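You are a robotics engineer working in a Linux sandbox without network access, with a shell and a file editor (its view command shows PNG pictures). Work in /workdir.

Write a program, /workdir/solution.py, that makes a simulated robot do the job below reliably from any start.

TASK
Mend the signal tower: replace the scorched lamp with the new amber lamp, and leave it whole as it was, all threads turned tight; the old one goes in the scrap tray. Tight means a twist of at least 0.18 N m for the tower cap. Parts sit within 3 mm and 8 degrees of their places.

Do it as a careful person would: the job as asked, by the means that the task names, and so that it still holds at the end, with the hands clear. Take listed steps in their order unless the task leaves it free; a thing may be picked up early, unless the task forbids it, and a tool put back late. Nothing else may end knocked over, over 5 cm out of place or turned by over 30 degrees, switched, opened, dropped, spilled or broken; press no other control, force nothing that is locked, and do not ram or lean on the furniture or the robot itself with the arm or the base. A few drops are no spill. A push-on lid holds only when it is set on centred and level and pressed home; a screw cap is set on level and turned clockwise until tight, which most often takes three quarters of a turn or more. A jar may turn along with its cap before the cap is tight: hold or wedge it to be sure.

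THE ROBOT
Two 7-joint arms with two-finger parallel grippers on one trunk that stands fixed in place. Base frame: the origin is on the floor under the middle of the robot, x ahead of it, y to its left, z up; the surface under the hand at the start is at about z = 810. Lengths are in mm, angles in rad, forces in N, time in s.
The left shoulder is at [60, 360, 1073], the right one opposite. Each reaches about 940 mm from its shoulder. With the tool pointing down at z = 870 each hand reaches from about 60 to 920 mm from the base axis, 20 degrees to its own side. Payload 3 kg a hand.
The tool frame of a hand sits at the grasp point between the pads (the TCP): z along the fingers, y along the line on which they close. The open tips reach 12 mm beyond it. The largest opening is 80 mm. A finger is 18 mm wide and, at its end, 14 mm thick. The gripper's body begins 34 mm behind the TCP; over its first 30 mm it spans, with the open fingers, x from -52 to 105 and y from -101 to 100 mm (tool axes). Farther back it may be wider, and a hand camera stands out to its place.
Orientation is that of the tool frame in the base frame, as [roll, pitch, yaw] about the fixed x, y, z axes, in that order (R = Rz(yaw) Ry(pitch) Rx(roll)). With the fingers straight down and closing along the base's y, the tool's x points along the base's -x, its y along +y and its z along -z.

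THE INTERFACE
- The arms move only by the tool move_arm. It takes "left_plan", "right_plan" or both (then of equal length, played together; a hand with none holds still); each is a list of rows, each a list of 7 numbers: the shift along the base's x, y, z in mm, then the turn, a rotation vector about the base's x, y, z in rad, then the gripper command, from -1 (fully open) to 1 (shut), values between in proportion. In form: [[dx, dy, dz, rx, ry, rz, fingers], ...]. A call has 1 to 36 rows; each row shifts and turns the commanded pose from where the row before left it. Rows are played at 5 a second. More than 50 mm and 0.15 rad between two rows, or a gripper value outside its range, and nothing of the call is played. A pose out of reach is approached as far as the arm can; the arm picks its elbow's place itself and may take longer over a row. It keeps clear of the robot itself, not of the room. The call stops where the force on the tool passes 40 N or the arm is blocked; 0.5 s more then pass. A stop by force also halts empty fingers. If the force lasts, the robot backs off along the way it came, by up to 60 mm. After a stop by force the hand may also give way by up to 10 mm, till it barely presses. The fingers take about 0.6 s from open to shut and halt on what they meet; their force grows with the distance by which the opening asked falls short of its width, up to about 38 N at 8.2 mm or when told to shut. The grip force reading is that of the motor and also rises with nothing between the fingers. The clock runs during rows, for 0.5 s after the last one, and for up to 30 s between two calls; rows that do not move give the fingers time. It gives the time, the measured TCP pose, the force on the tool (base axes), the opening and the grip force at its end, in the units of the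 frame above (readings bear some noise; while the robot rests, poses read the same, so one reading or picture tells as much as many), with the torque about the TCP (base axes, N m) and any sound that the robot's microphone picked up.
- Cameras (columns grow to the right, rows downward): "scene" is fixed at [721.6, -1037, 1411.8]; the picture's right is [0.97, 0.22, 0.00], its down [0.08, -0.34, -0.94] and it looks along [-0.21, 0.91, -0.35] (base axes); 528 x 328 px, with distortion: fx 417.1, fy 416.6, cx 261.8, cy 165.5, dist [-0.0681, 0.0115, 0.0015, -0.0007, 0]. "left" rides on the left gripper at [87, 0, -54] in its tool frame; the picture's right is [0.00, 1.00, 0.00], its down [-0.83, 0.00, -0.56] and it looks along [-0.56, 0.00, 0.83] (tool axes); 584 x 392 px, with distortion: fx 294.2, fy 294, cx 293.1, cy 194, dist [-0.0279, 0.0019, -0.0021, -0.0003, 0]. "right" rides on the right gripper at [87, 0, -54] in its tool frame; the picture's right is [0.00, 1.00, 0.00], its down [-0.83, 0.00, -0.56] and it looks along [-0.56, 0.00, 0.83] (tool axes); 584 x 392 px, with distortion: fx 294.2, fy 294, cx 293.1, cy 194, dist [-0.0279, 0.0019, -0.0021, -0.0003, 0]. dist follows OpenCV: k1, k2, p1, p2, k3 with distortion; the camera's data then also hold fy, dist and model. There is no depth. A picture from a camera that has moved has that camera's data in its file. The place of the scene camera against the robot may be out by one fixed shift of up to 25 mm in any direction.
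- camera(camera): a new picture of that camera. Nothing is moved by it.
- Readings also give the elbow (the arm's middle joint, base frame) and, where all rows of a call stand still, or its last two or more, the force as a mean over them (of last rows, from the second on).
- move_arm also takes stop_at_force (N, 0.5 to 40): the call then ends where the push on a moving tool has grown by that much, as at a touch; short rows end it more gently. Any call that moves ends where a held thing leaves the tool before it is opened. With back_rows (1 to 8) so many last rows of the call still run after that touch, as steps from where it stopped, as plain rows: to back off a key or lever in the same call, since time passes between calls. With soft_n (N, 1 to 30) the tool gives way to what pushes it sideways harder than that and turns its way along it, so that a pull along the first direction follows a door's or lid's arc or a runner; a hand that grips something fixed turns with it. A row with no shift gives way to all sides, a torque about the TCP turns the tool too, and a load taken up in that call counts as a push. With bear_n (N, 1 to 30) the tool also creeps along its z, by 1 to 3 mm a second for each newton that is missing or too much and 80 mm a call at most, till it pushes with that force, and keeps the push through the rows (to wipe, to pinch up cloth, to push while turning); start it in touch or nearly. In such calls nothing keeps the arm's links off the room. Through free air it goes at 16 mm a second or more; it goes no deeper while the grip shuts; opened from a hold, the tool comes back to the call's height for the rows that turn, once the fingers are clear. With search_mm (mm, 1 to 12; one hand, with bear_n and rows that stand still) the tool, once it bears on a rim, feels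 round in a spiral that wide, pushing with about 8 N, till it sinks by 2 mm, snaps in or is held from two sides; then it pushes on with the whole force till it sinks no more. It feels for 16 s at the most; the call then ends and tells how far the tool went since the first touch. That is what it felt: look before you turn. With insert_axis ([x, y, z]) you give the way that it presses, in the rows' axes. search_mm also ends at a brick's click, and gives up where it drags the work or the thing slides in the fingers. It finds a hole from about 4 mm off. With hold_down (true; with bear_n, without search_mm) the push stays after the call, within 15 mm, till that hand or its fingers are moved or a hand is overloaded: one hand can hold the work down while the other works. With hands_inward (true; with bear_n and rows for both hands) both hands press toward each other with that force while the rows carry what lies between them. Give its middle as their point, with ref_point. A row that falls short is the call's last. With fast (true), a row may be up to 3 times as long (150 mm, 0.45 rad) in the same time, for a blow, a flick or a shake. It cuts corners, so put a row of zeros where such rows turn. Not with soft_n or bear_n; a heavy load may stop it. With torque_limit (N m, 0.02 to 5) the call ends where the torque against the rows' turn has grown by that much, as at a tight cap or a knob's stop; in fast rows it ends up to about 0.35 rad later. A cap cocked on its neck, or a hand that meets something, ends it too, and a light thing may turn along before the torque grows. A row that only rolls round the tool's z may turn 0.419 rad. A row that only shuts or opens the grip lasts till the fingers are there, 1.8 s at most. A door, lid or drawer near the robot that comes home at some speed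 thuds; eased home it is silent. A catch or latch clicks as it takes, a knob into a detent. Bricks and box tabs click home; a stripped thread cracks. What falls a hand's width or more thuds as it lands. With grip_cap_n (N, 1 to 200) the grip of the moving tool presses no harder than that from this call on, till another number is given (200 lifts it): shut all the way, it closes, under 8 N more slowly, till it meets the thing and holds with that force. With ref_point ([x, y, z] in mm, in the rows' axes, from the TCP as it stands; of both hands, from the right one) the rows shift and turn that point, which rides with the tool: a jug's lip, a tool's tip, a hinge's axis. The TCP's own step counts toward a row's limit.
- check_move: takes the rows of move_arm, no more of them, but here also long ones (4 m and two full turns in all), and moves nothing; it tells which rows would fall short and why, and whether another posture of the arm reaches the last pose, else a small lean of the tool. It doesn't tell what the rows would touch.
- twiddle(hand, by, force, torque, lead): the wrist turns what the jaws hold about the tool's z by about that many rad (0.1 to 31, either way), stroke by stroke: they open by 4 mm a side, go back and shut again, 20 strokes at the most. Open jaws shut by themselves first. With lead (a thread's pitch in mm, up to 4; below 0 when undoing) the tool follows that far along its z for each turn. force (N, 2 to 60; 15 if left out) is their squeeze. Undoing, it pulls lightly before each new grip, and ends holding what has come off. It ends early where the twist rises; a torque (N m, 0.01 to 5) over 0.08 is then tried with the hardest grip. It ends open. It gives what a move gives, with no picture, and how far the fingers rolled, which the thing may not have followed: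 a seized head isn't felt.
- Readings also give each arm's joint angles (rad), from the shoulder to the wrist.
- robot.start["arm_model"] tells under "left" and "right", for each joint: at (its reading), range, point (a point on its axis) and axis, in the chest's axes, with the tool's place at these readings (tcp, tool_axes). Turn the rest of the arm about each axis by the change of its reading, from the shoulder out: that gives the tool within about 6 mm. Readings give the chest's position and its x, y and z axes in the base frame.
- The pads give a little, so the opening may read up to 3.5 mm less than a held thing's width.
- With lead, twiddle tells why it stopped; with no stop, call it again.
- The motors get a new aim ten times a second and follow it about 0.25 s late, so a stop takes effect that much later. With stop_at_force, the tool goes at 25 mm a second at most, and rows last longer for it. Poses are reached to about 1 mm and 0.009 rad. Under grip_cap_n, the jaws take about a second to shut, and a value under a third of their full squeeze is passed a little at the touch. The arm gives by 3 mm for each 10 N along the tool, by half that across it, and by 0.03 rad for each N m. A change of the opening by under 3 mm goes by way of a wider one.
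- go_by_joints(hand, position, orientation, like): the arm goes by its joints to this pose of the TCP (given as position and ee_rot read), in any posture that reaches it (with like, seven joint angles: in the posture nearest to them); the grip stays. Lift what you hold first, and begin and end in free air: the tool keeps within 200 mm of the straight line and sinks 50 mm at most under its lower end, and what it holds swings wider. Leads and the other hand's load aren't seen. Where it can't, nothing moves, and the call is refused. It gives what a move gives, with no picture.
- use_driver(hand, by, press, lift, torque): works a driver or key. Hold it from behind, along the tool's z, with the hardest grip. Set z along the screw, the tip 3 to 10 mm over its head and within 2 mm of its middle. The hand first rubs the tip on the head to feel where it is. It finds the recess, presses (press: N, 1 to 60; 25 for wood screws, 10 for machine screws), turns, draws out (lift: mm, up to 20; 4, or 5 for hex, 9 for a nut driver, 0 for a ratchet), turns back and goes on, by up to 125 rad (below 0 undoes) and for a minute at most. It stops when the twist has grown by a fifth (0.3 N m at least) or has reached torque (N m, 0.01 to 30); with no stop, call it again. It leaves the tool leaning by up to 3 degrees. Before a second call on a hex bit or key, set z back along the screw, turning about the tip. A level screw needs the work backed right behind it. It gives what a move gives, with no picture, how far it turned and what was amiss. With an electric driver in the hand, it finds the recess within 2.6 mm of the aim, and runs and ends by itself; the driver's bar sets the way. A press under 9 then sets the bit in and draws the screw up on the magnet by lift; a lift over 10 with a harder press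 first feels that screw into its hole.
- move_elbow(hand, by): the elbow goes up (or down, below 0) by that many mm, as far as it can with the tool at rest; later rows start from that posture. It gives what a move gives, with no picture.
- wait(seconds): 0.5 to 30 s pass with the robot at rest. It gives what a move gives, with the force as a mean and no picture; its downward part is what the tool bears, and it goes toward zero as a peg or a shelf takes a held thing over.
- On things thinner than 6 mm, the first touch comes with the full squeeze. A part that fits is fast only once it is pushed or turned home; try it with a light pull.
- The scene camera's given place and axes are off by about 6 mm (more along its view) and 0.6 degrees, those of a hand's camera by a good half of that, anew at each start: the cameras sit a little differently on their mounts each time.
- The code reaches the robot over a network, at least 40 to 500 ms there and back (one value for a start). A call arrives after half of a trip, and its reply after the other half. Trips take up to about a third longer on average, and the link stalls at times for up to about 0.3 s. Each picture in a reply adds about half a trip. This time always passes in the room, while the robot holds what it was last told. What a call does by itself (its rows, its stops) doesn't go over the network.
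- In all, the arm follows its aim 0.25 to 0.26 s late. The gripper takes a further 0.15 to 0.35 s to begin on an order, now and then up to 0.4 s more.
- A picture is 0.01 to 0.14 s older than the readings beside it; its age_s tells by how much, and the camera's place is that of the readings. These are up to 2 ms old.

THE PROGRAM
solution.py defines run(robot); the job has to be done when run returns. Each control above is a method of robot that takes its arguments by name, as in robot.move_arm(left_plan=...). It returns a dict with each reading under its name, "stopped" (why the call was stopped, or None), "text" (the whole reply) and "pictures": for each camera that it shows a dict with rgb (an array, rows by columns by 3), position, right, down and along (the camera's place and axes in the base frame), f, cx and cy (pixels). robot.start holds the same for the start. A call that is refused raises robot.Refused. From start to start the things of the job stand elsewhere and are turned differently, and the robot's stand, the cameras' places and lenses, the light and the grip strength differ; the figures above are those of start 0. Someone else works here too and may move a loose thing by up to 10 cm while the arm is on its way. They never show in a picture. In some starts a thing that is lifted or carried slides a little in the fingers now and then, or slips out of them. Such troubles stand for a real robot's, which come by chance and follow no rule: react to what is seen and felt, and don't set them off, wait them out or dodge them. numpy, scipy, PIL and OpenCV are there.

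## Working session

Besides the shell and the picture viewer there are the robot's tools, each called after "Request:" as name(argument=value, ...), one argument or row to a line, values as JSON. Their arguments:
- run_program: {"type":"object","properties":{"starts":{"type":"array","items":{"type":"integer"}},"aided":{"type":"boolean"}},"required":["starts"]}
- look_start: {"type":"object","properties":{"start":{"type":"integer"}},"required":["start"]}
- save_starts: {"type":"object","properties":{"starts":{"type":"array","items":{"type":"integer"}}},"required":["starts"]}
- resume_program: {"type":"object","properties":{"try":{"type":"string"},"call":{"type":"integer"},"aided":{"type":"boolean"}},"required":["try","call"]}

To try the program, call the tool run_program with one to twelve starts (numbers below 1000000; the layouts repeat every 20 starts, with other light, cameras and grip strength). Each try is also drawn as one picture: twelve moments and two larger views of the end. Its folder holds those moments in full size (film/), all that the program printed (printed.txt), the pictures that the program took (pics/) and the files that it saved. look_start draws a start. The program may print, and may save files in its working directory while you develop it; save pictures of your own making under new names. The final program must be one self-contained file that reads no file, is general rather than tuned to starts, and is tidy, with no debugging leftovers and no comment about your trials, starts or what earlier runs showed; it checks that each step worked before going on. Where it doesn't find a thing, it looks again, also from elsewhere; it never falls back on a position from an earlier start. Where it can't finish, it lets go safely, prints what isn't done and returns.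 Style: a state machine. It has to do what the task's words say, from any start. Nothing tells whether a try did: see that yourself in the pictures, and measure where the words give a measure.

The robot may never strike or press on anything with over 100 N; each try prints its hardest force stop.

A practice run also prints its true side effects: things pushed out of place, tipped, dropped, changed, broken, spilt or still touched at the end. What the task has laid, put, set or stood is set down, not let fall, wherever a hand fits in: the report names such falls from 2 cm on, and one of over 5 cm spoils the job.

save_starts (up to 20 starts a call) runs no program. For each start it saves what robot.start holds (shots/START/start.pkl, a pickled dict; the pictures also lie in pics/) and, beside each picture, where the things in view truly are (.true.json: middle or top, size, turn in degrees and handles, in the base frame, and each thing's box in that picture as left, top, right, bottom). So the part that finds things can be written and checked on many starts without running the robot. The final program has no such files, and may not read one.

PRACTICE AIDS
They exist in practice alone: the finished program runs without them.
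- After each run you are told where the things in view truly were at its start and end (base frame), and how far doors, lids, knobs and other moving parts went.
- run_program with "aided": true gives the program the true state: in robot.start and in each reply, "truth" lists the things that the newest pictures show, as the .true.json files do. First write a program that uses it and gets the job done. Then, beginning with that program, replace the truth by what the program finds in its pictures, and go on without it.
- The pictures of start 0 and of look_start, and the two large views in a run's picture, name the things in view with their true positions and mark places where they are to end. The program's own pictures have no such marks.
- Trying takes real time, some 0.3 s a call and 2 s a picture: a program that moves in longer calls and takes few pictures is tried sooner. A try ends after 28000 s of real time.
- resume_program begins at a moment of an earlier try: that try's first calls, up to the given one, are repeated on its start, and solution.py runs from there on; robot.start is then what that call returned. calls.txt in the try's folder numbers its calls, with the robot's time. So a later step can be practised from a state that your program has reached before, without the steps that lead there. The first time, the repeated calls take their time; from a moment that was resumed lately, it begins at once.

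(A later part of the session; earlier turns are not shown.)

```bash
cd /workdir; ls; ls src dev runs; wc -l src/*; cat dev/build.sh
```

```text
dev
pics
runs
shots
solution.py
src
start0
dev:
base.py
build.sh
camlib.py
crop.png
crop.py
desk.png
e1.py
e2.py
e3.py
e4.py
e5.py
e6.py
f1.py
f2.py
fake.py
lib0.py
m.png
m_left0.png
m_left1.png
m_right0.png
m_right1.png
m_scene0.png
m_scene1.png
mont.py
off.py
pp.sh
summ.py
t.py
t2.py
t3.py
t4.py
t5.py

runs:
002_start0
003_start0
004_start0
005_start0
006_start0
007_start0
008_start0
009_start0
010_start0

src:
00_head.py
10_geom.py
20_vision.py
30_find.py
40_room.py
50_body.py
60_plan.py
70_job.py
90_dev.py
   31 src/00_head.py
  129 src/10_geom.py
  235 src/20_vision.py
  230 src/30_find.py
  112 src/40_room.py
  124 src/50_body.py
  178 src/60_plan.py
  483 src/70_job.py
  169 src/90_dev.py
 1691 total
#!/bin/bash
cd /workdir
if [ "$1" = final ]; then cat src/[0-8]*.py > solution.py; else cat src/[0-9]*.py $1 > solution.py; fi
python3 -m py_compile solution.py && rm -rf __pycache__
```

```bash
cd /workdir; cat src/00_head.py src/10_geom.py src/20_vision.py
```

```text
"""Mend the signal tower: swap the scorched lamp for the new amber one and screw the cap back on."""

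import copy
from dataclasses import dataclass
from enum import Enum, auto

import cv2
import numpy as np
from scipy import ndimage
from scipy.optimize import least_squares
from scipy.sparse.csgraph import dijkstra
from scipy.spatial.transform import Rotation

# Sizes of the things, in mm.
RADIUS = 25.0                # lamps and cap
LAMP_BODY = 38.0             # a lamp without its spigot: the pitch of the stack
SPIGOT_RADIUS, SPIGOT_HEIGHT = 15.0, 5.0
CAP_HEIGHT, CAP_RIM = 24.0, 21.8
LAMP_COUNT = 4
STACK_FOOT = 85.0            # the lowest lamp's foot above the desk
FOOT_RADIUS, FOOT_HEIGHT = 60.0, 15.0
ROD_RADIUS, ROD_TOP = 3.0, 253.5
THREAD_PITCH = 1.0
TRAY_HALF = np.array([65.0, 55.0])
TRAY_HEIGHT, TRAY_FLOOR = 30.0, 4.0
NOMINAL_DESK = 810.0

JOINT_MARGIN = 0.1
HANDS = ("left", "right")


# ---------------------------------------------------------------- geometry

UP = np.array([0.0, 0.0, 1.0])


def unit(v):
    v = np.asarray(v, float)
    return v / np.maximum(np.linalg.norm(v, axis=-1, keepdims=True), 1e-9)


def turn(rotvec):
    return Rotation.from_rotvec(rotvec).as_matrix()


def turn_between(a, b):
    """Rotation vector that takes orientation a to orientation b."""
    return Rotation.from_matrix(b @ np.swapaxes(a, -1, -2)).as_rotvec()


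def square_to(axis):
    """Two unit vectors at right angles to the axis and to each other."""
    u = unit(np.cross(axis, [0.0, 1.0, 0.0] if abs(axis[1]) < 0.9 else [1.0, 0.0, 0.0]))
    return u, np.cross(axis, u)


def tool_frame(heading, tilt):
    """Tool with its jaws level and its camera toward `heading`, leaning away from it by `tilt` (degrees)."""
    h, t = np.broadcast_arrays(np.radians(heading), np.radians(tilt))
    x = np.stack([np.cos(t) * np.cos(h), np.cos(t) * np.sin(h), np.sin(t)], -1)
    z = np.stack([np.sin(t) * np.cos(h), np.sin(t) * np.sin(h), -np.cos(t)], -1)
    return np.stack([x, np.cross(z, x), z], -1)


def bar(a, b, radius):
    """A row of balls (x, y, z, radius) from a to b."""
    a, b = np.asarray(a, float), np.asarray(b, float)
    n = int(np.ceil(np.linalg.norm(b - a) / max(0.7 * radius, 7.0))) + 1
    return np.column_stack([np.linspace(a, b, n), np.full(n, float(radius))])


def hand_balls(opening):
    """The gripper with its camera, as balls in the tool frame."""
    bars = [bar((0, -84, z), (0, 84, z), 21) for z in (-58, -86)]
    bars += [bar((x, -94, -44), (x, 94, -44), 8) for x in (-12, 12)]
    bars += [bar((-43, -6, z), (-43, 6, z), 11) for z in (-55, -67, -78)]
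    bars += [bar((28, 0, -98), (80, 0, -74), 7), bar((89, -4, -68), (89, 4, -68), 19)]
    bars += [bar((0, -100, -112), (0, 100, -112), 12)]
    for side in (-1, 1):
        y = side * opening / 2
        bars += [bar((x, y + side * 7, 4), (x, y + side * 7, -4), 7) for x in (-3.5, 3.5)]
        bars += [bar((0, y + side * 11, -13), (0, y + side * 16, -30), 10)]
    return np.vstack(bars)


class Arm:
    """Kinematics of one arm for many postures at once, and the balls that cover its links."""

    def __init__(self, model, chest, chest_axes):
        axes = np.array(chest_axes, float)
        self.rest = np.array(model["at"])
        self.low, self.high = np.array(model["range"]).T
        self.points = np.array(model["point"]) @ axes + chest
        self.axes = unit(np.array(model["axis"]) @ axes)
        self.tcp = np.array(model["tcp"]) @ axes + chest
        self.tool = Rotation.from_matrix((np.array(model["tool_axes"]) @ axes).T).as_matrix()
        self.shoulder = self.points[0]
        self.cross = np.array([np.cross(np.eye(3), a) for a in self.axes])
        outward = np.sign(self.shoulder[1])
        elbow, wrist, side = self.points[3], self.points[5], -outward * self.axes[5]
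        fore = self.axes[4] * np.sign(self.axes[4] @ (wrist - elbow))
        y, z = outward * self.tool[:, 1], self.tool[:, 2]
        self.link_balls = {
            2: bar(self.shoulder, self.points[2], 62),
            3: np.vstack([bar(elbow - 55 * self.axes[3], elbow + 55 * self.axes[3], 60),
                          bar(elbow, wrist - 290 * fore, 60)]),
            4: np.vstack([bar(wrist - 290 * fore, wrist - 215 * fore + 10 * side, 58),
                          bar(wrist - 190 * fore + 40 * side, wrist - 130 * fore + 75 * side, 38),
                          bar(wrist - 130 * fore + 80 * side, wrist - 40 * fore + 88 * side, 36),
                          bar(wrist + 40 * side, wrist + 78 * side, 53)]),
            5: np.vstack([bar(wrist - 5 * side, wrist + 10 * side, 51),
                          bar(self.tcp - 250 * z, self.tcp - 190 * z, 47),
                          bar(wrist, self.tcp - 215 * z, 46)]),
            6: np.vstack([bar(self.tcp - 170 * z, self.tcp - 135 * z, 46),
                          bar(self.tcp - 135 * z + 35 * y, self.tcp - 133 * z + 66 * y, 25)]),
        }

    def links(self, q):
        """Rotation and shift of each link from where it stands at the rest readings."""
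        angle = np.atleast_2d(q) - self.rest
        rot, shift, out = np.eye(3), np.zeros(3), []
        for j, k in enumerate(self.cross):
            a = angle[:, j, None, None]
            step = np.eye(3) + np.sin(a) * k + (1 - np.cos(a)) * (k @ k)
            shift = shift + (rot @ (self.points[j] - step @ self.points[j])[..., None])[..., 0]
            rot = rot @ step
            out.append((rot, shift))
        return out

    def pose(self, q):
        rot, shift = self.links(q)[6]
        return rot @ self.tcp + shift, rot @ self.tool

    def solve(self, position, orientation, seed, rounds=40):
        """Postures near the seeds that reach the poses, and which of them do."""
        q = np.array(np.atleast_2d(seed), float)
        for i in range(rounds + 1):
            links = self.links(q)
            tcp = links[6][0] @ self.tcp + links[6][1]
            miss = np.hstack([(position - tcp) / 300, turn_between(links[6][0] @ self.tool, orientation)])
            size = np.linalg.norm(miss, axis=1)
            if i == rounds or size.max() < 5e-4:
                return q, size < 3e-3
            axes = np.stack([r @ a for (r, _), a in zip(links, self.axes)], 1)
            points = np.stack([r @ p + s for (r, s), p in zip(links, self.points)], 1)
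            jac = np.concatenate([np.cross(axes, tcp[:, None] - points) / 300, axes], 2)
            miss *= np.minimum(1, 0.5 / np.maximum(size, 1e-9))[:, None]
            normal = np.swapaxes(jac, 1, 2) @ jac + 2e-3 * np.eye(6)
            step = (jac @ np.linalg.solve(normal, miss[..., None]))[..., 0]
            q = np.clip(q + step, self.low + JOINT_MARGIN, self.high - JOINT_MARGIN)

    def balls(self, q, in_tool):
        """Centres and radii of the arm's balls and of `in_tool`, and which belong to the wrist or the hand."""
        links = self.links(q)
        groups = list(self.link_balls.items())
        groups.append((6, np.column_stack([in_tool[:, :3] @ self.tool.T + self.tcp, in_tool[:, 3]])))
        centres = [b[:, :3] @ np.swapaxes(links[j][0], 1, 2) + links[j][1][:, None] for j, b in groups]
        radii = np.concatenate([b[:, 3] for _, b in groups])
        outer = np.concatenate([np.full(len(b), j >= 4) for j, b in groups])
        return np.concatenate(centres, 1), radii, outer


# ---------------------------------------------------------------- pictures

HUES = {"red": (0, 14), "amber": (33, 17), "green": (135, 35), "blue": (222, 22)}


class View:
    """A picture and its camera; `mount` corrects the given place (3 shifts, 3 turns, in camera axes)."""

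    def __init__(self, picture, mount):
        self.rgb = np.asarray(picture["rgb"], np.uint8)
        self.given = np.array(picture["position"], float)
        axes = np.column_stack([picture["right"], picture["down"], picture["along"]])
        self.given_axes = Rotation.from_matrix(axes).as_matrix()
        self.focal = np.array([picture["f"], picture.get("fy", picture["f"])])
        self.centre = np.array([picture["cx"], picture["cy"]])
        self.dist = np.array(picture.get("dist", np.zeros(5)), float)
        self.mount = mount
        soft = cv2.GaussianBlur(self.rgb.astype(np.float32), (0, 0), 0.7)
        self.grey = soft.mean(2)
        self.vivid = 2 * soft.max(2) - soft.min(2)
        self.hsv = cv2.cvtColor(soft, cv2.COLOR_RGB2HSV)
        self.hidden = np.zeros(self.grey.shape, np.uint8)

    @property
    def eye(self):
        return self.given + self.given_axes @ self.mount[:3]

    @property
    def axes(self):
        return self.given_axes @ turn(self.mount[3:])

    def project(self, points):
        """Pixels of points; those far outside the field of view land far outside the picture."""
        local = (points - self.eye) @ self.axes
        depth = np.maximum(local[..., 2], 1e-3)
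        x, y = np.clip(local[..., 0] / depth, -1.8, 1.8), np.clip(local[..., 1] / depth, -1.3, 1.3)
        k1, k2, p1, p2, k3 = self.dist
        r = x * x + y * y
        gain = 1 + r * (k1 + r * (k2 + r * k3))
        bent = np.stack([x * gain + 2 * p1 * x * y + p2 * (r + 2 * x * x),
                         y * gain + 2 * p2 * x * y + p1 * (r + 2 * y * y)], -1)
        return bent * self.focal + self.centre

    def on_level(self, pixel, z):
        """Where the ray through a pixel meets the level z."""
        flat = (np.array(pixel, float) - self.centre) / self.focal
        x, y = cv2.undistortPoints(flat.reshape(1, 1, 2), np.eye(3), self.dist).ravel()
        ray = self.axes @ [x, y, 1.0]
        return self.eye + ray * (z - self.eye[2]) / min(ray[2], -1e-3)

    @staticmethod
    def read(image, pixels):
        return ndimage.map_coordinates(image, [pixels[..., 1], pixels[..., 0]], np.float32, order=1, mode="nearest")

    def shows(self, pixels):
        rows, columns = self.grey.shape
        inside = (pixels > 2).all(-1) & (pixels[..., 0] < columns - 3) & (pixels[..., 1] < rows - 3)
        return inside & (self.read(self.hidden, pixels) == 0)

    def shows_whole(self, shape, foot, axis):
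        """Whether a thing in this pose would be near, and nearly all in sight."""
        points, _, _, facing = shape.edges(foot[None], axis[None], self.eye)
        return np.linalg.norm(foot - self.eye) < 520 and self.shows(self.project(points[facing])).mean() > 0.8

    def cover(self, balls):
        """Mask of the pixels behind which the balls lie."""
        mask = np.zeros(self.grey.shape, np.uint8)
        angle = np.linspace(0, 2 * np.pi, 12, endpoint=False)[:, None]
        for *centre, radius in balls:
            sight = centre - self.eye
            reach = np.linalg.norm(sight)
            if reach > 1.3 * radius and sight @ self.axes[:, 2] > 0.35 * reach:
                u, v = square_to(sight / reach)
                rim = centre + 1.04 * radius / np.sqrt(1 - (radius / reach) ** 2) * (np.cos(angle) * u + np.sin(angle) * v)
                cv2.fillConvexPoly(mask, np.round(self.project(rim)).astype(np.int32), 1)
        return mask

    def behind(self, balls):
        """The same view, with what the balls cover left out."""
        view = copy.copy(self)
        view.hidden = self.hidden | self.cover(balls)
        return view

    def coloured(self, colour=None):
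        """Mask of the pixels with a lamp's colour (any strong colour if none is named)."""
        hue, saturation, value = np.moveaxis(self.hsv, 2, 0)
        mask = (saturation > 0.42) & (saturation * value > 28)
        if colour:
            middle, spread = HUES[colour]
            mask &= np.abs((hue - middle + 180) % 360 - 180) < spread
        return mask.astype(np.uint8)


# A ring edge: radius, height, the part of it that shows, and where its brighter side lies (outward, upward).
# "wall" shows where the wall faces the camera and "crest" there too, but only from below its height.
# From above its height "face" shows all round, "near" where the wall faces the camera, "far" elsewhere.
LAMP_WALL = [(RADIUS, 5.2, "wall", (0, 1))]
LAMP_JOINT = [(RADIUS, LAMP_BODY - 0.4, "wall", (0, -1))]
LAMP_TOP = [(RADIUS, LAMP_BODY, "far", (-1, 0)),
            (RADIUS, LAMP_BODY, "crest", (0, -1)),
            (SPIGOT_RADIUS, LAMP_BODY, "near", (1, 0)),
            (SPIGOT_RADIUS, LAMP_BODY + SPIGOT_HEIGHT, "far", (1, 0)),
            (11.1, LAMP_BODY + SPIGOT_HEIGHT, "face", (-1, 0)),
            (7.9, LAMP_BODY + SPIGOT_HEIGHT, "face", (1, 0))]
CAP_WALL = [(RADIUS, 0.0, "wall", (0, 1))]
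CAP_TOP = [(RADIUS, CAP_RIM, "face", (-1, 0)), (RADIUS, CAP_RIM, "crest", (0, -1))]


class Round:
    """The edges of a round thing: its rings, and the outline of its walls between pairs of heights.

    A grey thing may be the lighter or the darker side of any edge.
    """

    def __init__(self, rings, walls, grey=False):
        self.rings, self.walls, self.grey = rings, walls, grey

    def edges(self, foot, axis, eye):
        """Points, tangents, directions to the brighter side and visibility, for a batch of poses."""
        sight = eye - foot
        height = (sight * axis).sum(-1, keepdims=True)
        across = sight - height * axis
        reach = np.linalg.norm(across, axis=-1, keepdims=True)
        toward, axis, foot = unit(across)[:, None], axis[:, None], foot[:, None]
        side = np.cross(axis, toward)
        found = []
        for radius, z, part, (outward, upward) in self.rings:
            angle = np.linspace(0, 2 * np.pi, 40 if radius > 20 else 20, endpoint=False)[:, None]
            radial = np.cos(angle) * toward + np.sin(angle) * side
            facing = reach * np.cos(angle.T) > radius
            above = height > z
            shown = {"wall": facing, "crest": facing & ~above, "face": above & (facing | True),
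                     "near": above & facing, "far": above & ~facing}[part]
            found.append((foot + z * axis + radius * radial, np.cross(axis, radial),
                          outward * radial + upward * axis, shown))
        cos = np.minimum(RADIUS / np.maximum(reach, 1e-6), 1)[:, None]
        for low, high in self.walls:
            z = np.arange(low, high, 4.0)[:, None]
            for sign in (-1, 1):
                radial = cos * toward + sign * np.sqrt(1 - cos * cos) * side
                points = foot + z * axis + RADIUS * radial
                found.append((points, axis + 0 * points, -radial + 0 * points, (reach > 1.6 * RADIUS) & (z.T > 0)))
        return [np.concatenate(column, 1) for column in zip(*found)]


def stack_shape(lamps, capped):
    """The edges of a stack of lamps, with heights counted from the lowest lamp's foot."""
    def raised(rings, level):
        return [(r, z + level * LAMP_BODY, part, bright) for r, z, part, bright in rings]

    rings = [ring for level in range(lamps) for ring in raised(LAMP_WALL, level)]
    rings += [ring for level in range(lamps - (not capped)) for ring in raised(LAMP_JOINT, level)]
    rings += raised(CAP_TOP, lamps) if capped else raised(LAMP_TOP, lamps - 1)
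    return Round(rings, [(level * LAMP_BODY + 8, (level + 1) * LAMP_BODY - 2) for level in range(lamps)])


LAMP = stack_shape(1, False)
CAP_FACE = Round(CAP_TOP, [])
CAP = Round(CAP_WALL + CAP_TOP, [(2, CAP_RIM)], grey=True)


class Tray:
    """The outline of the tray; its axis is the direction of the long sides."""

    grey = False

    @staticmethod
    def edges(foot, axis, eye):
        across = np.cross(UP, axis)[:, None]
        foot, axis, found = foot[:, None], axis[:, None], []
        for out, along, (depth, length) in ((axis, across, TRAY_HALF), (across, axis, TRAY_HALF[::-1])):
            for outward in (-out, out):
                facing = ((eye - foot) * outward).sum(-1, keepdims=True) > depth
                points = foot + depth * outward + np.linspace(10 - length, length - 10, 20)[:, None] * along
                found.append((points + ~facing * TRAY_HEIGHT * UP, along + 0 * points, 0 * points - outward,
                              np.ones(points.shape[:2], bool)))
        return [np.concatenate(column, 1) for column in zip(*found)]


def edge_pixels(view, shape, foot, axis):
    """Pixels of a shape's edges, their normals toward the brighter side, and which of them show."""
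    points, along, bright, shown = shape.edges(np.atleast_2d(foot), np.atleast_2d(axis), view.eye)
    pixels = view.project(points)
    normal = unit(view.project(points + 0.2 * along) - pixels)[..., ::-1] * [1, -1]
    normal *= np.sign(((view.project(points + 0.2 * bright) - pixels) * normal).sum(-1, keepdims=True))
    return pixels, normal, shown & view.shows(pixels)


def edge_support(view, shape, foot, axis, step=1.5):
    """For a batch of poses: the share of the edges that the picture bears out, and how many show."""
    pixels, normal, shown = edge_pixels(view, shape, foot, axis)
    dark, bright = view.read(view.vivid, pixels - step * normal), view.read(view.vivid, pixels + step * normal)
    contrast = (bright - dark) / (bright + dark + 30)
    contrast = np.clip(np.abs(contrast) / 0.06 if shape.grey else contrast / 0.15, -0.5, 1)
    return (contrast * shown).sum(1) / np.maximum(shown.sum(1), 12), shown.sum(1)


def trace_edges(view, shape, foot, axis, reach):
    """Seek each edge along its normal: pixels found, normals, which were found, and how many were sought."""
    pixels, normal, shown = (a[0] for a in edge_pixels(view, shape, foot, axis))
    offsets = np.arange(-reach - 1, reach + 1.01, 0.5)
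    profile = view.read(view.vivid, pixels[:, None] + offsets[:, None] * normal[:, None])
    rise = profile[:, 2:] - profile[:, :-2]
    rise = np.abs(rise) if shape.grey else rise
    offsets = offsets[1:-1]
    peak = (rise[:, 1:-1] >= rise[:, :-2]) & (rise[:, 1:-1] > rise[:, 2:])
    worth = np.where(peak, rise[:, 1:-1], 0) * np.exp(-0.5 * (offsets[1:-1] / (0.8 * reach)) ** 2)
    best, rows = worth.argmax(1) + 1, np.arange(len(pixels))
    before, top, after = rise[rows, best - 1], rise[rows, best], rise[rows, best + 1]
    shift = offsets[best] + 0.25 * (before - after) / np.minimum(before - 2 * top + after, -1e-6)
    found = shown & (worth.max(1) > 0) & (top > 2.5 + 0.02 * profile.mean(1))
    return pixels + shift[:, None] * normal, normal, found, shown.sum()


def fit_edges(views, shape, place, start, spread, reaches=(6, 4, 2.5, 2)):
    """Fit the numbers that `place` turns into (foot, axis); `spread` is how far each may stray from zero.

    Returns them with the share of the visible edges that are then found where they should be.
    """
    def misses(x):
        foot, axis = place(x)
        out = []
        for view, (pixels, normal, found, _) in zip(views, traces):
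            points = shape.edges(foot[None], axis[None], view.eye)[0][0]
            out.append(((view.project(points) - pixels) * normal).sum(1)[found])
        return np.concatenate(out)

    x, spread = np.array(start, float), np.array(spread, float)
    for reach in reaches:
        traces = [trace_edges(view, shape, *place(x), reach) for view in views]
        x = least_squares(lambda v: np.concatenate([misses(v), 0.3 * v / spread]), x, x_scale=spread,
                          loss="cauchy", f_scale=0.25 * reach, max_nfev=15).x
    return x, (np.abs(misses(x)) < 1.3).sum() / max(sum(trace[3] for trace in traces), 36)
```

```bash
cd /workdir; cat src/30_find.py src/40_room.py
```

```text
# ---------------------------------------------------------------- finding things

CELL = 4.0
GRID = np.stack(np.meshgrid(np.arange(100, 1100, CELL), np.arange(-800, 800, CELL), indexing="ij"), -1)


def overhead(view, image, z):
    """An image redrawn on the grid at the level z, and the cells that it shows."""
    pixels = view.project(np.dstack([GRID, np.full(GRID.shape[:2], z)]))
    return view.read(image, pixels), view.shows(pixels)


def at_cells(values, xy):
    """Values of the grid at these places."""
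    cells = np.moveaxis((xy - GRID[0, 0]) / CELL, -1, 0)
    return ndimage.map_coordinates(values, cells, order=1, mode="nearest")


def peaks(score, least, count):
    """Cells of the highest local maxima."""
    score, found = score.copy(), []
    while len(found) < count and score.max() > least:
        cell = np.unravel_index(score.argmax(), score.shape)
        found.append(cell)
        score[np.linalg.norm(GRID - GRID[cell], axis=-1) < 30] = least
    return found


def best_nearby(views, shape, foot, axes, reach, step):
    """Of the poses on a level grid round `foot`, with any of the axes, the one that the views bear out best."""
    offsets = np.arange(-reach, reach + step / 2, step)
    shifts = np.stack(np.meshgrid(offsets, offsets, [0.0]), -1).reshape(-1, 3)
    feet, axes = np.repeat(foot + shifts, len(axes), 0), np.tile(axes, (len(shifts), 1))
    best = sum(edge_support(view, shape, feet, axes, 2.0)[0] for view in views).argmax()
    return feet[best], axes[best]


def fit_standing(views, shape, foot, spread):
    """Foot of an upright thing near the given one, and the share of its edges found."""
    shift, share = fit_edges(views, shape, lambda x: (foot + x, UP), np.zeros(3), spread)
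    return foot + shift, share


def wall_points(foot, axis, eye):
    """Points on the side of a lamp that faces the eye."""
    toward = unit(np.cross(axis, np.cross(eye - foot, axis)))
    angle, z = (a.reshape(-1, 1) for a in np.meshgrid(np.linspace(-1, 1, 13), np.linspace(11, 32, 6)))
    return foot + z * axis + RADIUS * (np.cos(angle) * toward + np.sin(angle) * np.cross(axis, toward))


def read_lamp(views, foot):
    """Colour of the lamp that stands here (None if there is none) and the share of its side that is burnt dark."""
    shares, dark = {colour: [] for colour in HUES}, []
    for view in views:
        pixels = view.project(wall_points(foot, UP, view.eye))
        pixels = pixels[view.shows(pixels)]
        if len(pixels) > 30:
            for colour in HUES:
                shares[colour].append(view.read(view.coloured(colour), pixels).mean())
            value = view.read(view.hsv[..., 2], pixels)
            dark.append((value < 0.5 * np.percentile(value, 80)).mean())
    if not dark:
        return None, 0.0
    colour = max(shares, key=lambda name: np.mean(shares[name]))
    return colour if np.mean(shares[colour]) > 0.3 else None, np.mean(dark)


def find_tower(views):
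    """Foot of the stack of lamps: where a column of strong colours stands in all the views."""
    score = 0
    for view in views:
        mask = view.coloured()
        for z in NOMINAL_DESK + STACK_FOOT + np.linspace(12, LAMP_COUNT * LAMP_BODY - 12, 8):
            coloured, shown = overhead(view, mask, z)
            score = score + shown * (coloured - 0.4)
    for cell in peaks(ndimage.gaussian_filter(score, 2.5), 2.5, 4):
        foot, shape = np.append(GRID[cell], NOMINAL_DESK + STACK_FOOT), stack_shape(LAMP_COUNT, True)
        for view in views:
            near = fit_standing([view], shape, best_nearby([view], shape, foot, [UP], 24, 3)[0], [5, 5, 1])
            colours = {read_lamp([view], near[0] + level * LAMP_BODY * UP)[0] for level in range(LAMP_COUNT)}
            if near[1] > 0.5 and len(colours - {None}) >= LAMP_COUNT - 1:
                return near[0]
    return None


def calibrate(views, mounts, foot):
    """Fit the mounts of the hand cameras (in place) and the stack's foot together."""
    def place(x):
        for i, mount in enumerate(mounts):
            mount[:] = x[3 + 6 * i:9 + 6 * i]
        return foot + x[:3], UP

    spread = [20.0] * 3 + ([3.0] * 3 + [0.006] * 3) * len(mounts)
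    x, share = fit_edges(views, stack_shape(LAMP_COUNT, True), place, np.concatenate([np.zeros(3), *mounts]),
                         spread, (14, 9, 6, 4, 2.5, 2))
    return place(x)[0], share


def bare_desk(views, tower, desk, least):
    """Cells that at least so many views show as the plain surface on which the tower stands."""
    votes = np.zeros(GRID.shape[:2], int)
    round_tower = np.abs(np.linalg.norm(GRID - tower[:2], axis=-1) - FOOT_RADIUS - 45) < 35
    for view in views:
        tone, shown = overhead(view, np.log(view.grey + 10), desk)
        shown &= overhead(view, view.coloured(), desk)[0] == 0
        plain = shown & (ndimage.gaussian_gradient_magnitude(tone, 0.8) < 0.035)
        if (plain & round_tower).sum() > 300:
            usual = np.median(tone[plain & round_tower])
            plain = ndimage.binary_opening(plain & (tone > usual - 0.45) & (tone < usual + 0.5), iterations=2)
            labels, count = ndimage.label(plain)
            votes += (np.bincount(labels[plain & round_tower], minlength=count + 1) > 40)[labels]
    return votes >= least


def light_patches(view, z, inner, outer, where=True):
    """Places among the cells `where` that are lighter at the inner radius than at the outer, nearly all round."""
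    tone, shown = overhead(view, np.log(view.vivid + 15), z)
    steps = []
    for angle in np.radians(np.arange(0, 360, 22.5)):
        near, far = (np.round(r / CELL * np.array([np.cos(angle), np.sin(angle)])).astype(int) for r in (inner, outer))
        steps.append((np.roll(tone, near, (0, 1)) - np.roll(tone, far, (0, 1))) * np.roll(shown, far, (0, 1)))
    score = np.sort(np.minimum(steps, 0.4), 0)[:8].mean(0)
    return [GRID[cell] for cell in peaks(score * (shown & where), 0.03, 4)]


def fit_tray(view, foot, axis):
    """Foot and long axis of the tray near the given ones, or None if it isn't there."""
    def place(x):
        return foot + [x[0], x[1], 0], turn(x[2] * UP) @ axis

    found = place(fit_edges([view], Tray, place, np.zeros(3), [10, 10, 0.2])[0])
    support, shown = edge_support(view, Tray, *found, 2.0)
    return found if support[0] > 0.85 and shown[0] > 55 else None


def find_tray(view, desk):
    """Foot and long axis of the tray, or None."""
    axes = [turn(angle * UP)[:, 0] for angle in np.radians(np.arange(0, 180, 7.5))]
    for xy in light_patches(view, desk + TRAY_HEIGHT / 2, 36, 100):
        found = fit_tray(view, *best_nearby([view], Tray, np.append(xy, desk), axes, 16, 4))
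        if found:
            return found
    return None


@dataclass(eq=False)
class Part:
    """A lamp or the cap (which has no colour). Its foot is None while its place is unknown or a hand holds it."""

    name: str
    colour: str = None
    foot: np.ndarray = None
    axis: np.ndarray = None
    burnt: bool = False

    @property
    def height(self):
        return LAMP_BODY + SPIGOT_HEIGHT if self.colour else CAP_HEIGHT

    @property
    def waist(self):
        """Height above the foot at which it is gripped."""
        return 27.0 if self.colour else 16.0

    def shape(self, at_rest=True):
        return LAMP if self.colour else CAP_FACE if at_rest else CAP

    @property
    def middle(self):
        return self.foot + self.height / 2 * self.axis

    def balls(self, foot, axis):
        return np.append(foot + self.height / 2 * axis, np.hypot(RADIUS, self.height / 2))[None]

    def has_colour_at(self, view, foot, axis):
        """Whether the picture has this part's colour (for the cap: none) where it would be in this pose."""
        z, angle = (a.reshape(-1, 1) for a in np.meshgrid([0.3, 0.5, 0.7], np.linspace(0, 2 * np.pi, 12)))
        u, v = square_to(axis)
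        body = foot + z * self.height * axis + 0.8 * RADIUS * (np.cos(angle) * u + np.sin(angle) * v)
        coloured = view.read(view.coloured(self.colour), view.project(body)).mean()
        return coloured > 0.12 if self.colour else coloured < 0.1


def fit_part(view, part, foot, axis):
    """Pose of a part at rest near the given one, and the share of its edges found there."""
    lying = abs(axis[2]) < 0.5

    def place(x):
        swung = turn(lying * x[3] * UP) @ axis
        return foot + x[:3] + part.height / 2 * (axis - swung), swung

    x, share = fit_edges([view], part.shape(), place, np.zeros(4), [5, 5, 0.02, 0.2])
    return (*place(x), share * part.has_colour_at(view, *place(x)))


def find_part(view, part, desk, where):
    """Pose of a part that stands or lies on these cells of the desk, or None."""
    if part.colour:
        coloured, shown = overhead(view, view.coloured(part.colour), desk + RADIUS)
        places = [GRID[cell] for cell in peaks(ndimage.gaussian_filter(1.0 * coloured * shown * where, 15 / CELL), 0.15, 3)]
    else:
        places = light_patches(view, desk + CAP_RIM, RADIUS - 6, RADIUS + 6, where)
    for xy in places:
        *pose, share = fit_part(view, part, *best_nearby([view], part.shape(), np.append(xy, desk), [UP], 21, 1.5))
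        if share > 0.7:
            return pose
    return None


def fit_held(view, part, tool, foot, axis):
    """Foot and axis in the tool frame of a part that may have slid or turned between the pads, and the share of its edges found."""
    position, orientation = tool

    def in_tool(x):
        turned = turn(x[..., 3:] * [0, 1, 0]) @ axis
        return foot + part.waist * (axis - turned) + x[..., :3], turned

    def place(x):
        shifted, turned = in_tool(x)
        return position + shifted @ orientation.T, turned @ orientation.T

    slides, turns = np.arange(-12, 12.1, 1.5), np.radians(np.arange(-18, 19, 6))
    trials = np.stack(np.meshgrid(slides, [0.0], slides, turns), -1).reshape(-1, 4)
    support = edge_support(view, part.shape(False), *place(trials), 2.5)[0]
    start = trials[(support - np.linalg.norm(trials * [0.008, 0, 0.008, 0.4], axis=1)).argmax()]
    x, share = fit_edges([view], part.shape(False), lambda step: place(start + step), np.zeros(4),
                         [1, 0.3, 1, 0.003], (5, 3, 2))
    return (*in_tool((start + x) * [1, 0, 1, 1]), share)


# ---------------------------------------------------------------- the room

UNKNOWN_HEIGHT = 360.0       # whatever isn't seen to be bare desk is taken to stand this high
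OWN_SPACE = 300.0            # so far ahead of the robot nothing stands
TRUNK_RADIUS = 70.0


def outside(*gaps):
    """Distance from a solid, given the distances past each pair of its faces."""
    return np.sqrt(sum(np.maximum(gap, 0) ** 2 for gap in gaps)) + np.minimum(np.maximum.reduce(gaps), 0)


def from_cylinder(points, foot, axis, radius, height):
    points = points - foot
    z = points @ axis
    return outside(np.sqrt(np.maximum((points * points).sum(-1) - z * z, 0)) - radius, np.maximum(-z, z - height))


def without_specks(mask):
    """The mask with its small holes filled."""
    holes, _ = ndimage.label(~mask)
    return mask | (np.bincount(holes.ravel()) * CELL ** 2 < 1500)[holes]


class Room:
    """What is known of the desk and of the things on it."""

    def __init__(self):
        self.tower = None            # foot of the lowest lamp
        self.tray = None             # foot and long axis
        self.parts = []
        self.bare = np.zeros(GRID.shape[:2], bool)
        self.to_unknown = np.maximum(OWN_SPACE - GRID[..., 0], 0)
        self.to_edge = np.zeros(GRID.shape[:2])

    @property
    def desk(self):
        return NOMINAL_DESK if self.tower is None else self.tower[2] - STACK_FOOT

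    @property
    def rod_top(self):
        return self.desk + ROD_TOP

    def seat(self, level):
        return self.tower + level * LAMP_BODY * UP

    def on_rod(self, part):
        return part.foot is not None and np.linalg.norm((part.foot - self.tower)[:2]) < 12

    @property
    def stack(self):
        return sorted(filter(self.on_rod, self.parts), key=lambda part: part.foot[2])

    @property
    def loose(self):
        return [part for part in self.parts if part.foot is not None and not self.on_rod(part)]

    def past_tray(self, xy):
        """Distance past the tray's outline; below zero inside it."""
        foot, axis = self.tray
        local = np.abs((xy - foot[:2]) @ np.array([axis, np.cross(UP, axis)])[:, :2].T) - TRAY_HALF
        return outside(local[..., 0], local[..., 1])

    def in_tray(self, part):
        return part.foot is not None and self.tray is not None and self.past_tray(part.middle[:2]) < -15

    def map_desk(self, bare):
        """Take over a map of the bare desk. The known things stand on desk too, and the floor before it is free."""
        bare = bare | (np.linalg.norm(GRID - self.tower[:2], axis=-1) < FOOT_RADIUS + 25)
        for part in self.loose:
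            bare |= np.linalg.norm(GRID - part.middle[:2], axis=-1) < RADIUS + 25
        if self.tray:
            bare |= self.past_tray(GRID) < 25
        self.bare = without_specks(bare)
        before = (np.cumsum(ndimage.binary_opening(self.bare, iterations=5), 0) == 0) & (GRID[..., 0] < self.tower[0] - 100)
        self.to_unknown = CELL * ndimage.distance_transform_edt(without_specks(bare | before))
        self.to_edge = CELL * ndimage.distance_transform_edt(self.bare)

    def tower_balls(self):
        top = max([part.foot[2] + part.height for part in self.stack], default=self.tower[2])
        return bar(self.tower - 60 * UP, np.append(self.tower[:2], top - 12), RADIUS + 3)

    def gaps(self, centres, radii, leave_out=None):
        """For each row of balls, the least distance to each thing."""
        xy, z = centres[..., :2], centres[..., 2] - self.desk
        distances = [z, outside(at_cells(self.to_unknown, xy), z - UNKNOWN_HEIGHT),
                     np.linalg.norm(xy, axis=-1) - TRUNK_RADIUS]
        if self.tower is not None:
            foot = self.tower - STACK_FOOT * UP
            distances += [from_cylinder(centres, foot, UP, radius, height) for radius, height in
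                          ((FOOT_RADIUS, FOOT_HEIGHT), (RADIUS, STACK_FOOT), (ROD_RADIUS, ROD_TOP))]
        if self.tray:
            distances.append(outside(np.abs(self.past_tray(xy) + 2) - 2, z - TRAY_HEIGHT))
        for part in self.parts:
            if part.foot is not None and part is not leave_out:
                body = min(part.height, LAMP_BODY)
                distances.append(from_cylinder(centres, part.foot, part.axis, RADIUS, body))
        return np.stack([(distance - radii).min(-1) for distance in distances], -1)

    def free_spots(self, count):
        """The most open places on the desk near the tower."""
        from_tower = np.linalg.norm(GRID - self.tower[:2], axis=-1)
        spaces = [(self.to_edge, 55, 90), (self.to_unknown, 55, 140), (from_tower, FOOT_RADIUS + 45, 170)]
        spaces += [(np.linalg.norm(GRID - part.middle[:2], axis=-1), 85, 170) for part in self.loose]
        if self.tray:
            spaces.append((self.past_tray(GRID), 45, 120))
        score = -from_tower / 500
        for space, least, ample in spaces:
            score = np.where(space < least, -99, score - np.maximum((ample - space) / (ample - least), 0) ** 2)
        return [np.append(GRID[cell], self.desk) for cell in peaks(score, -50, count)]
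```

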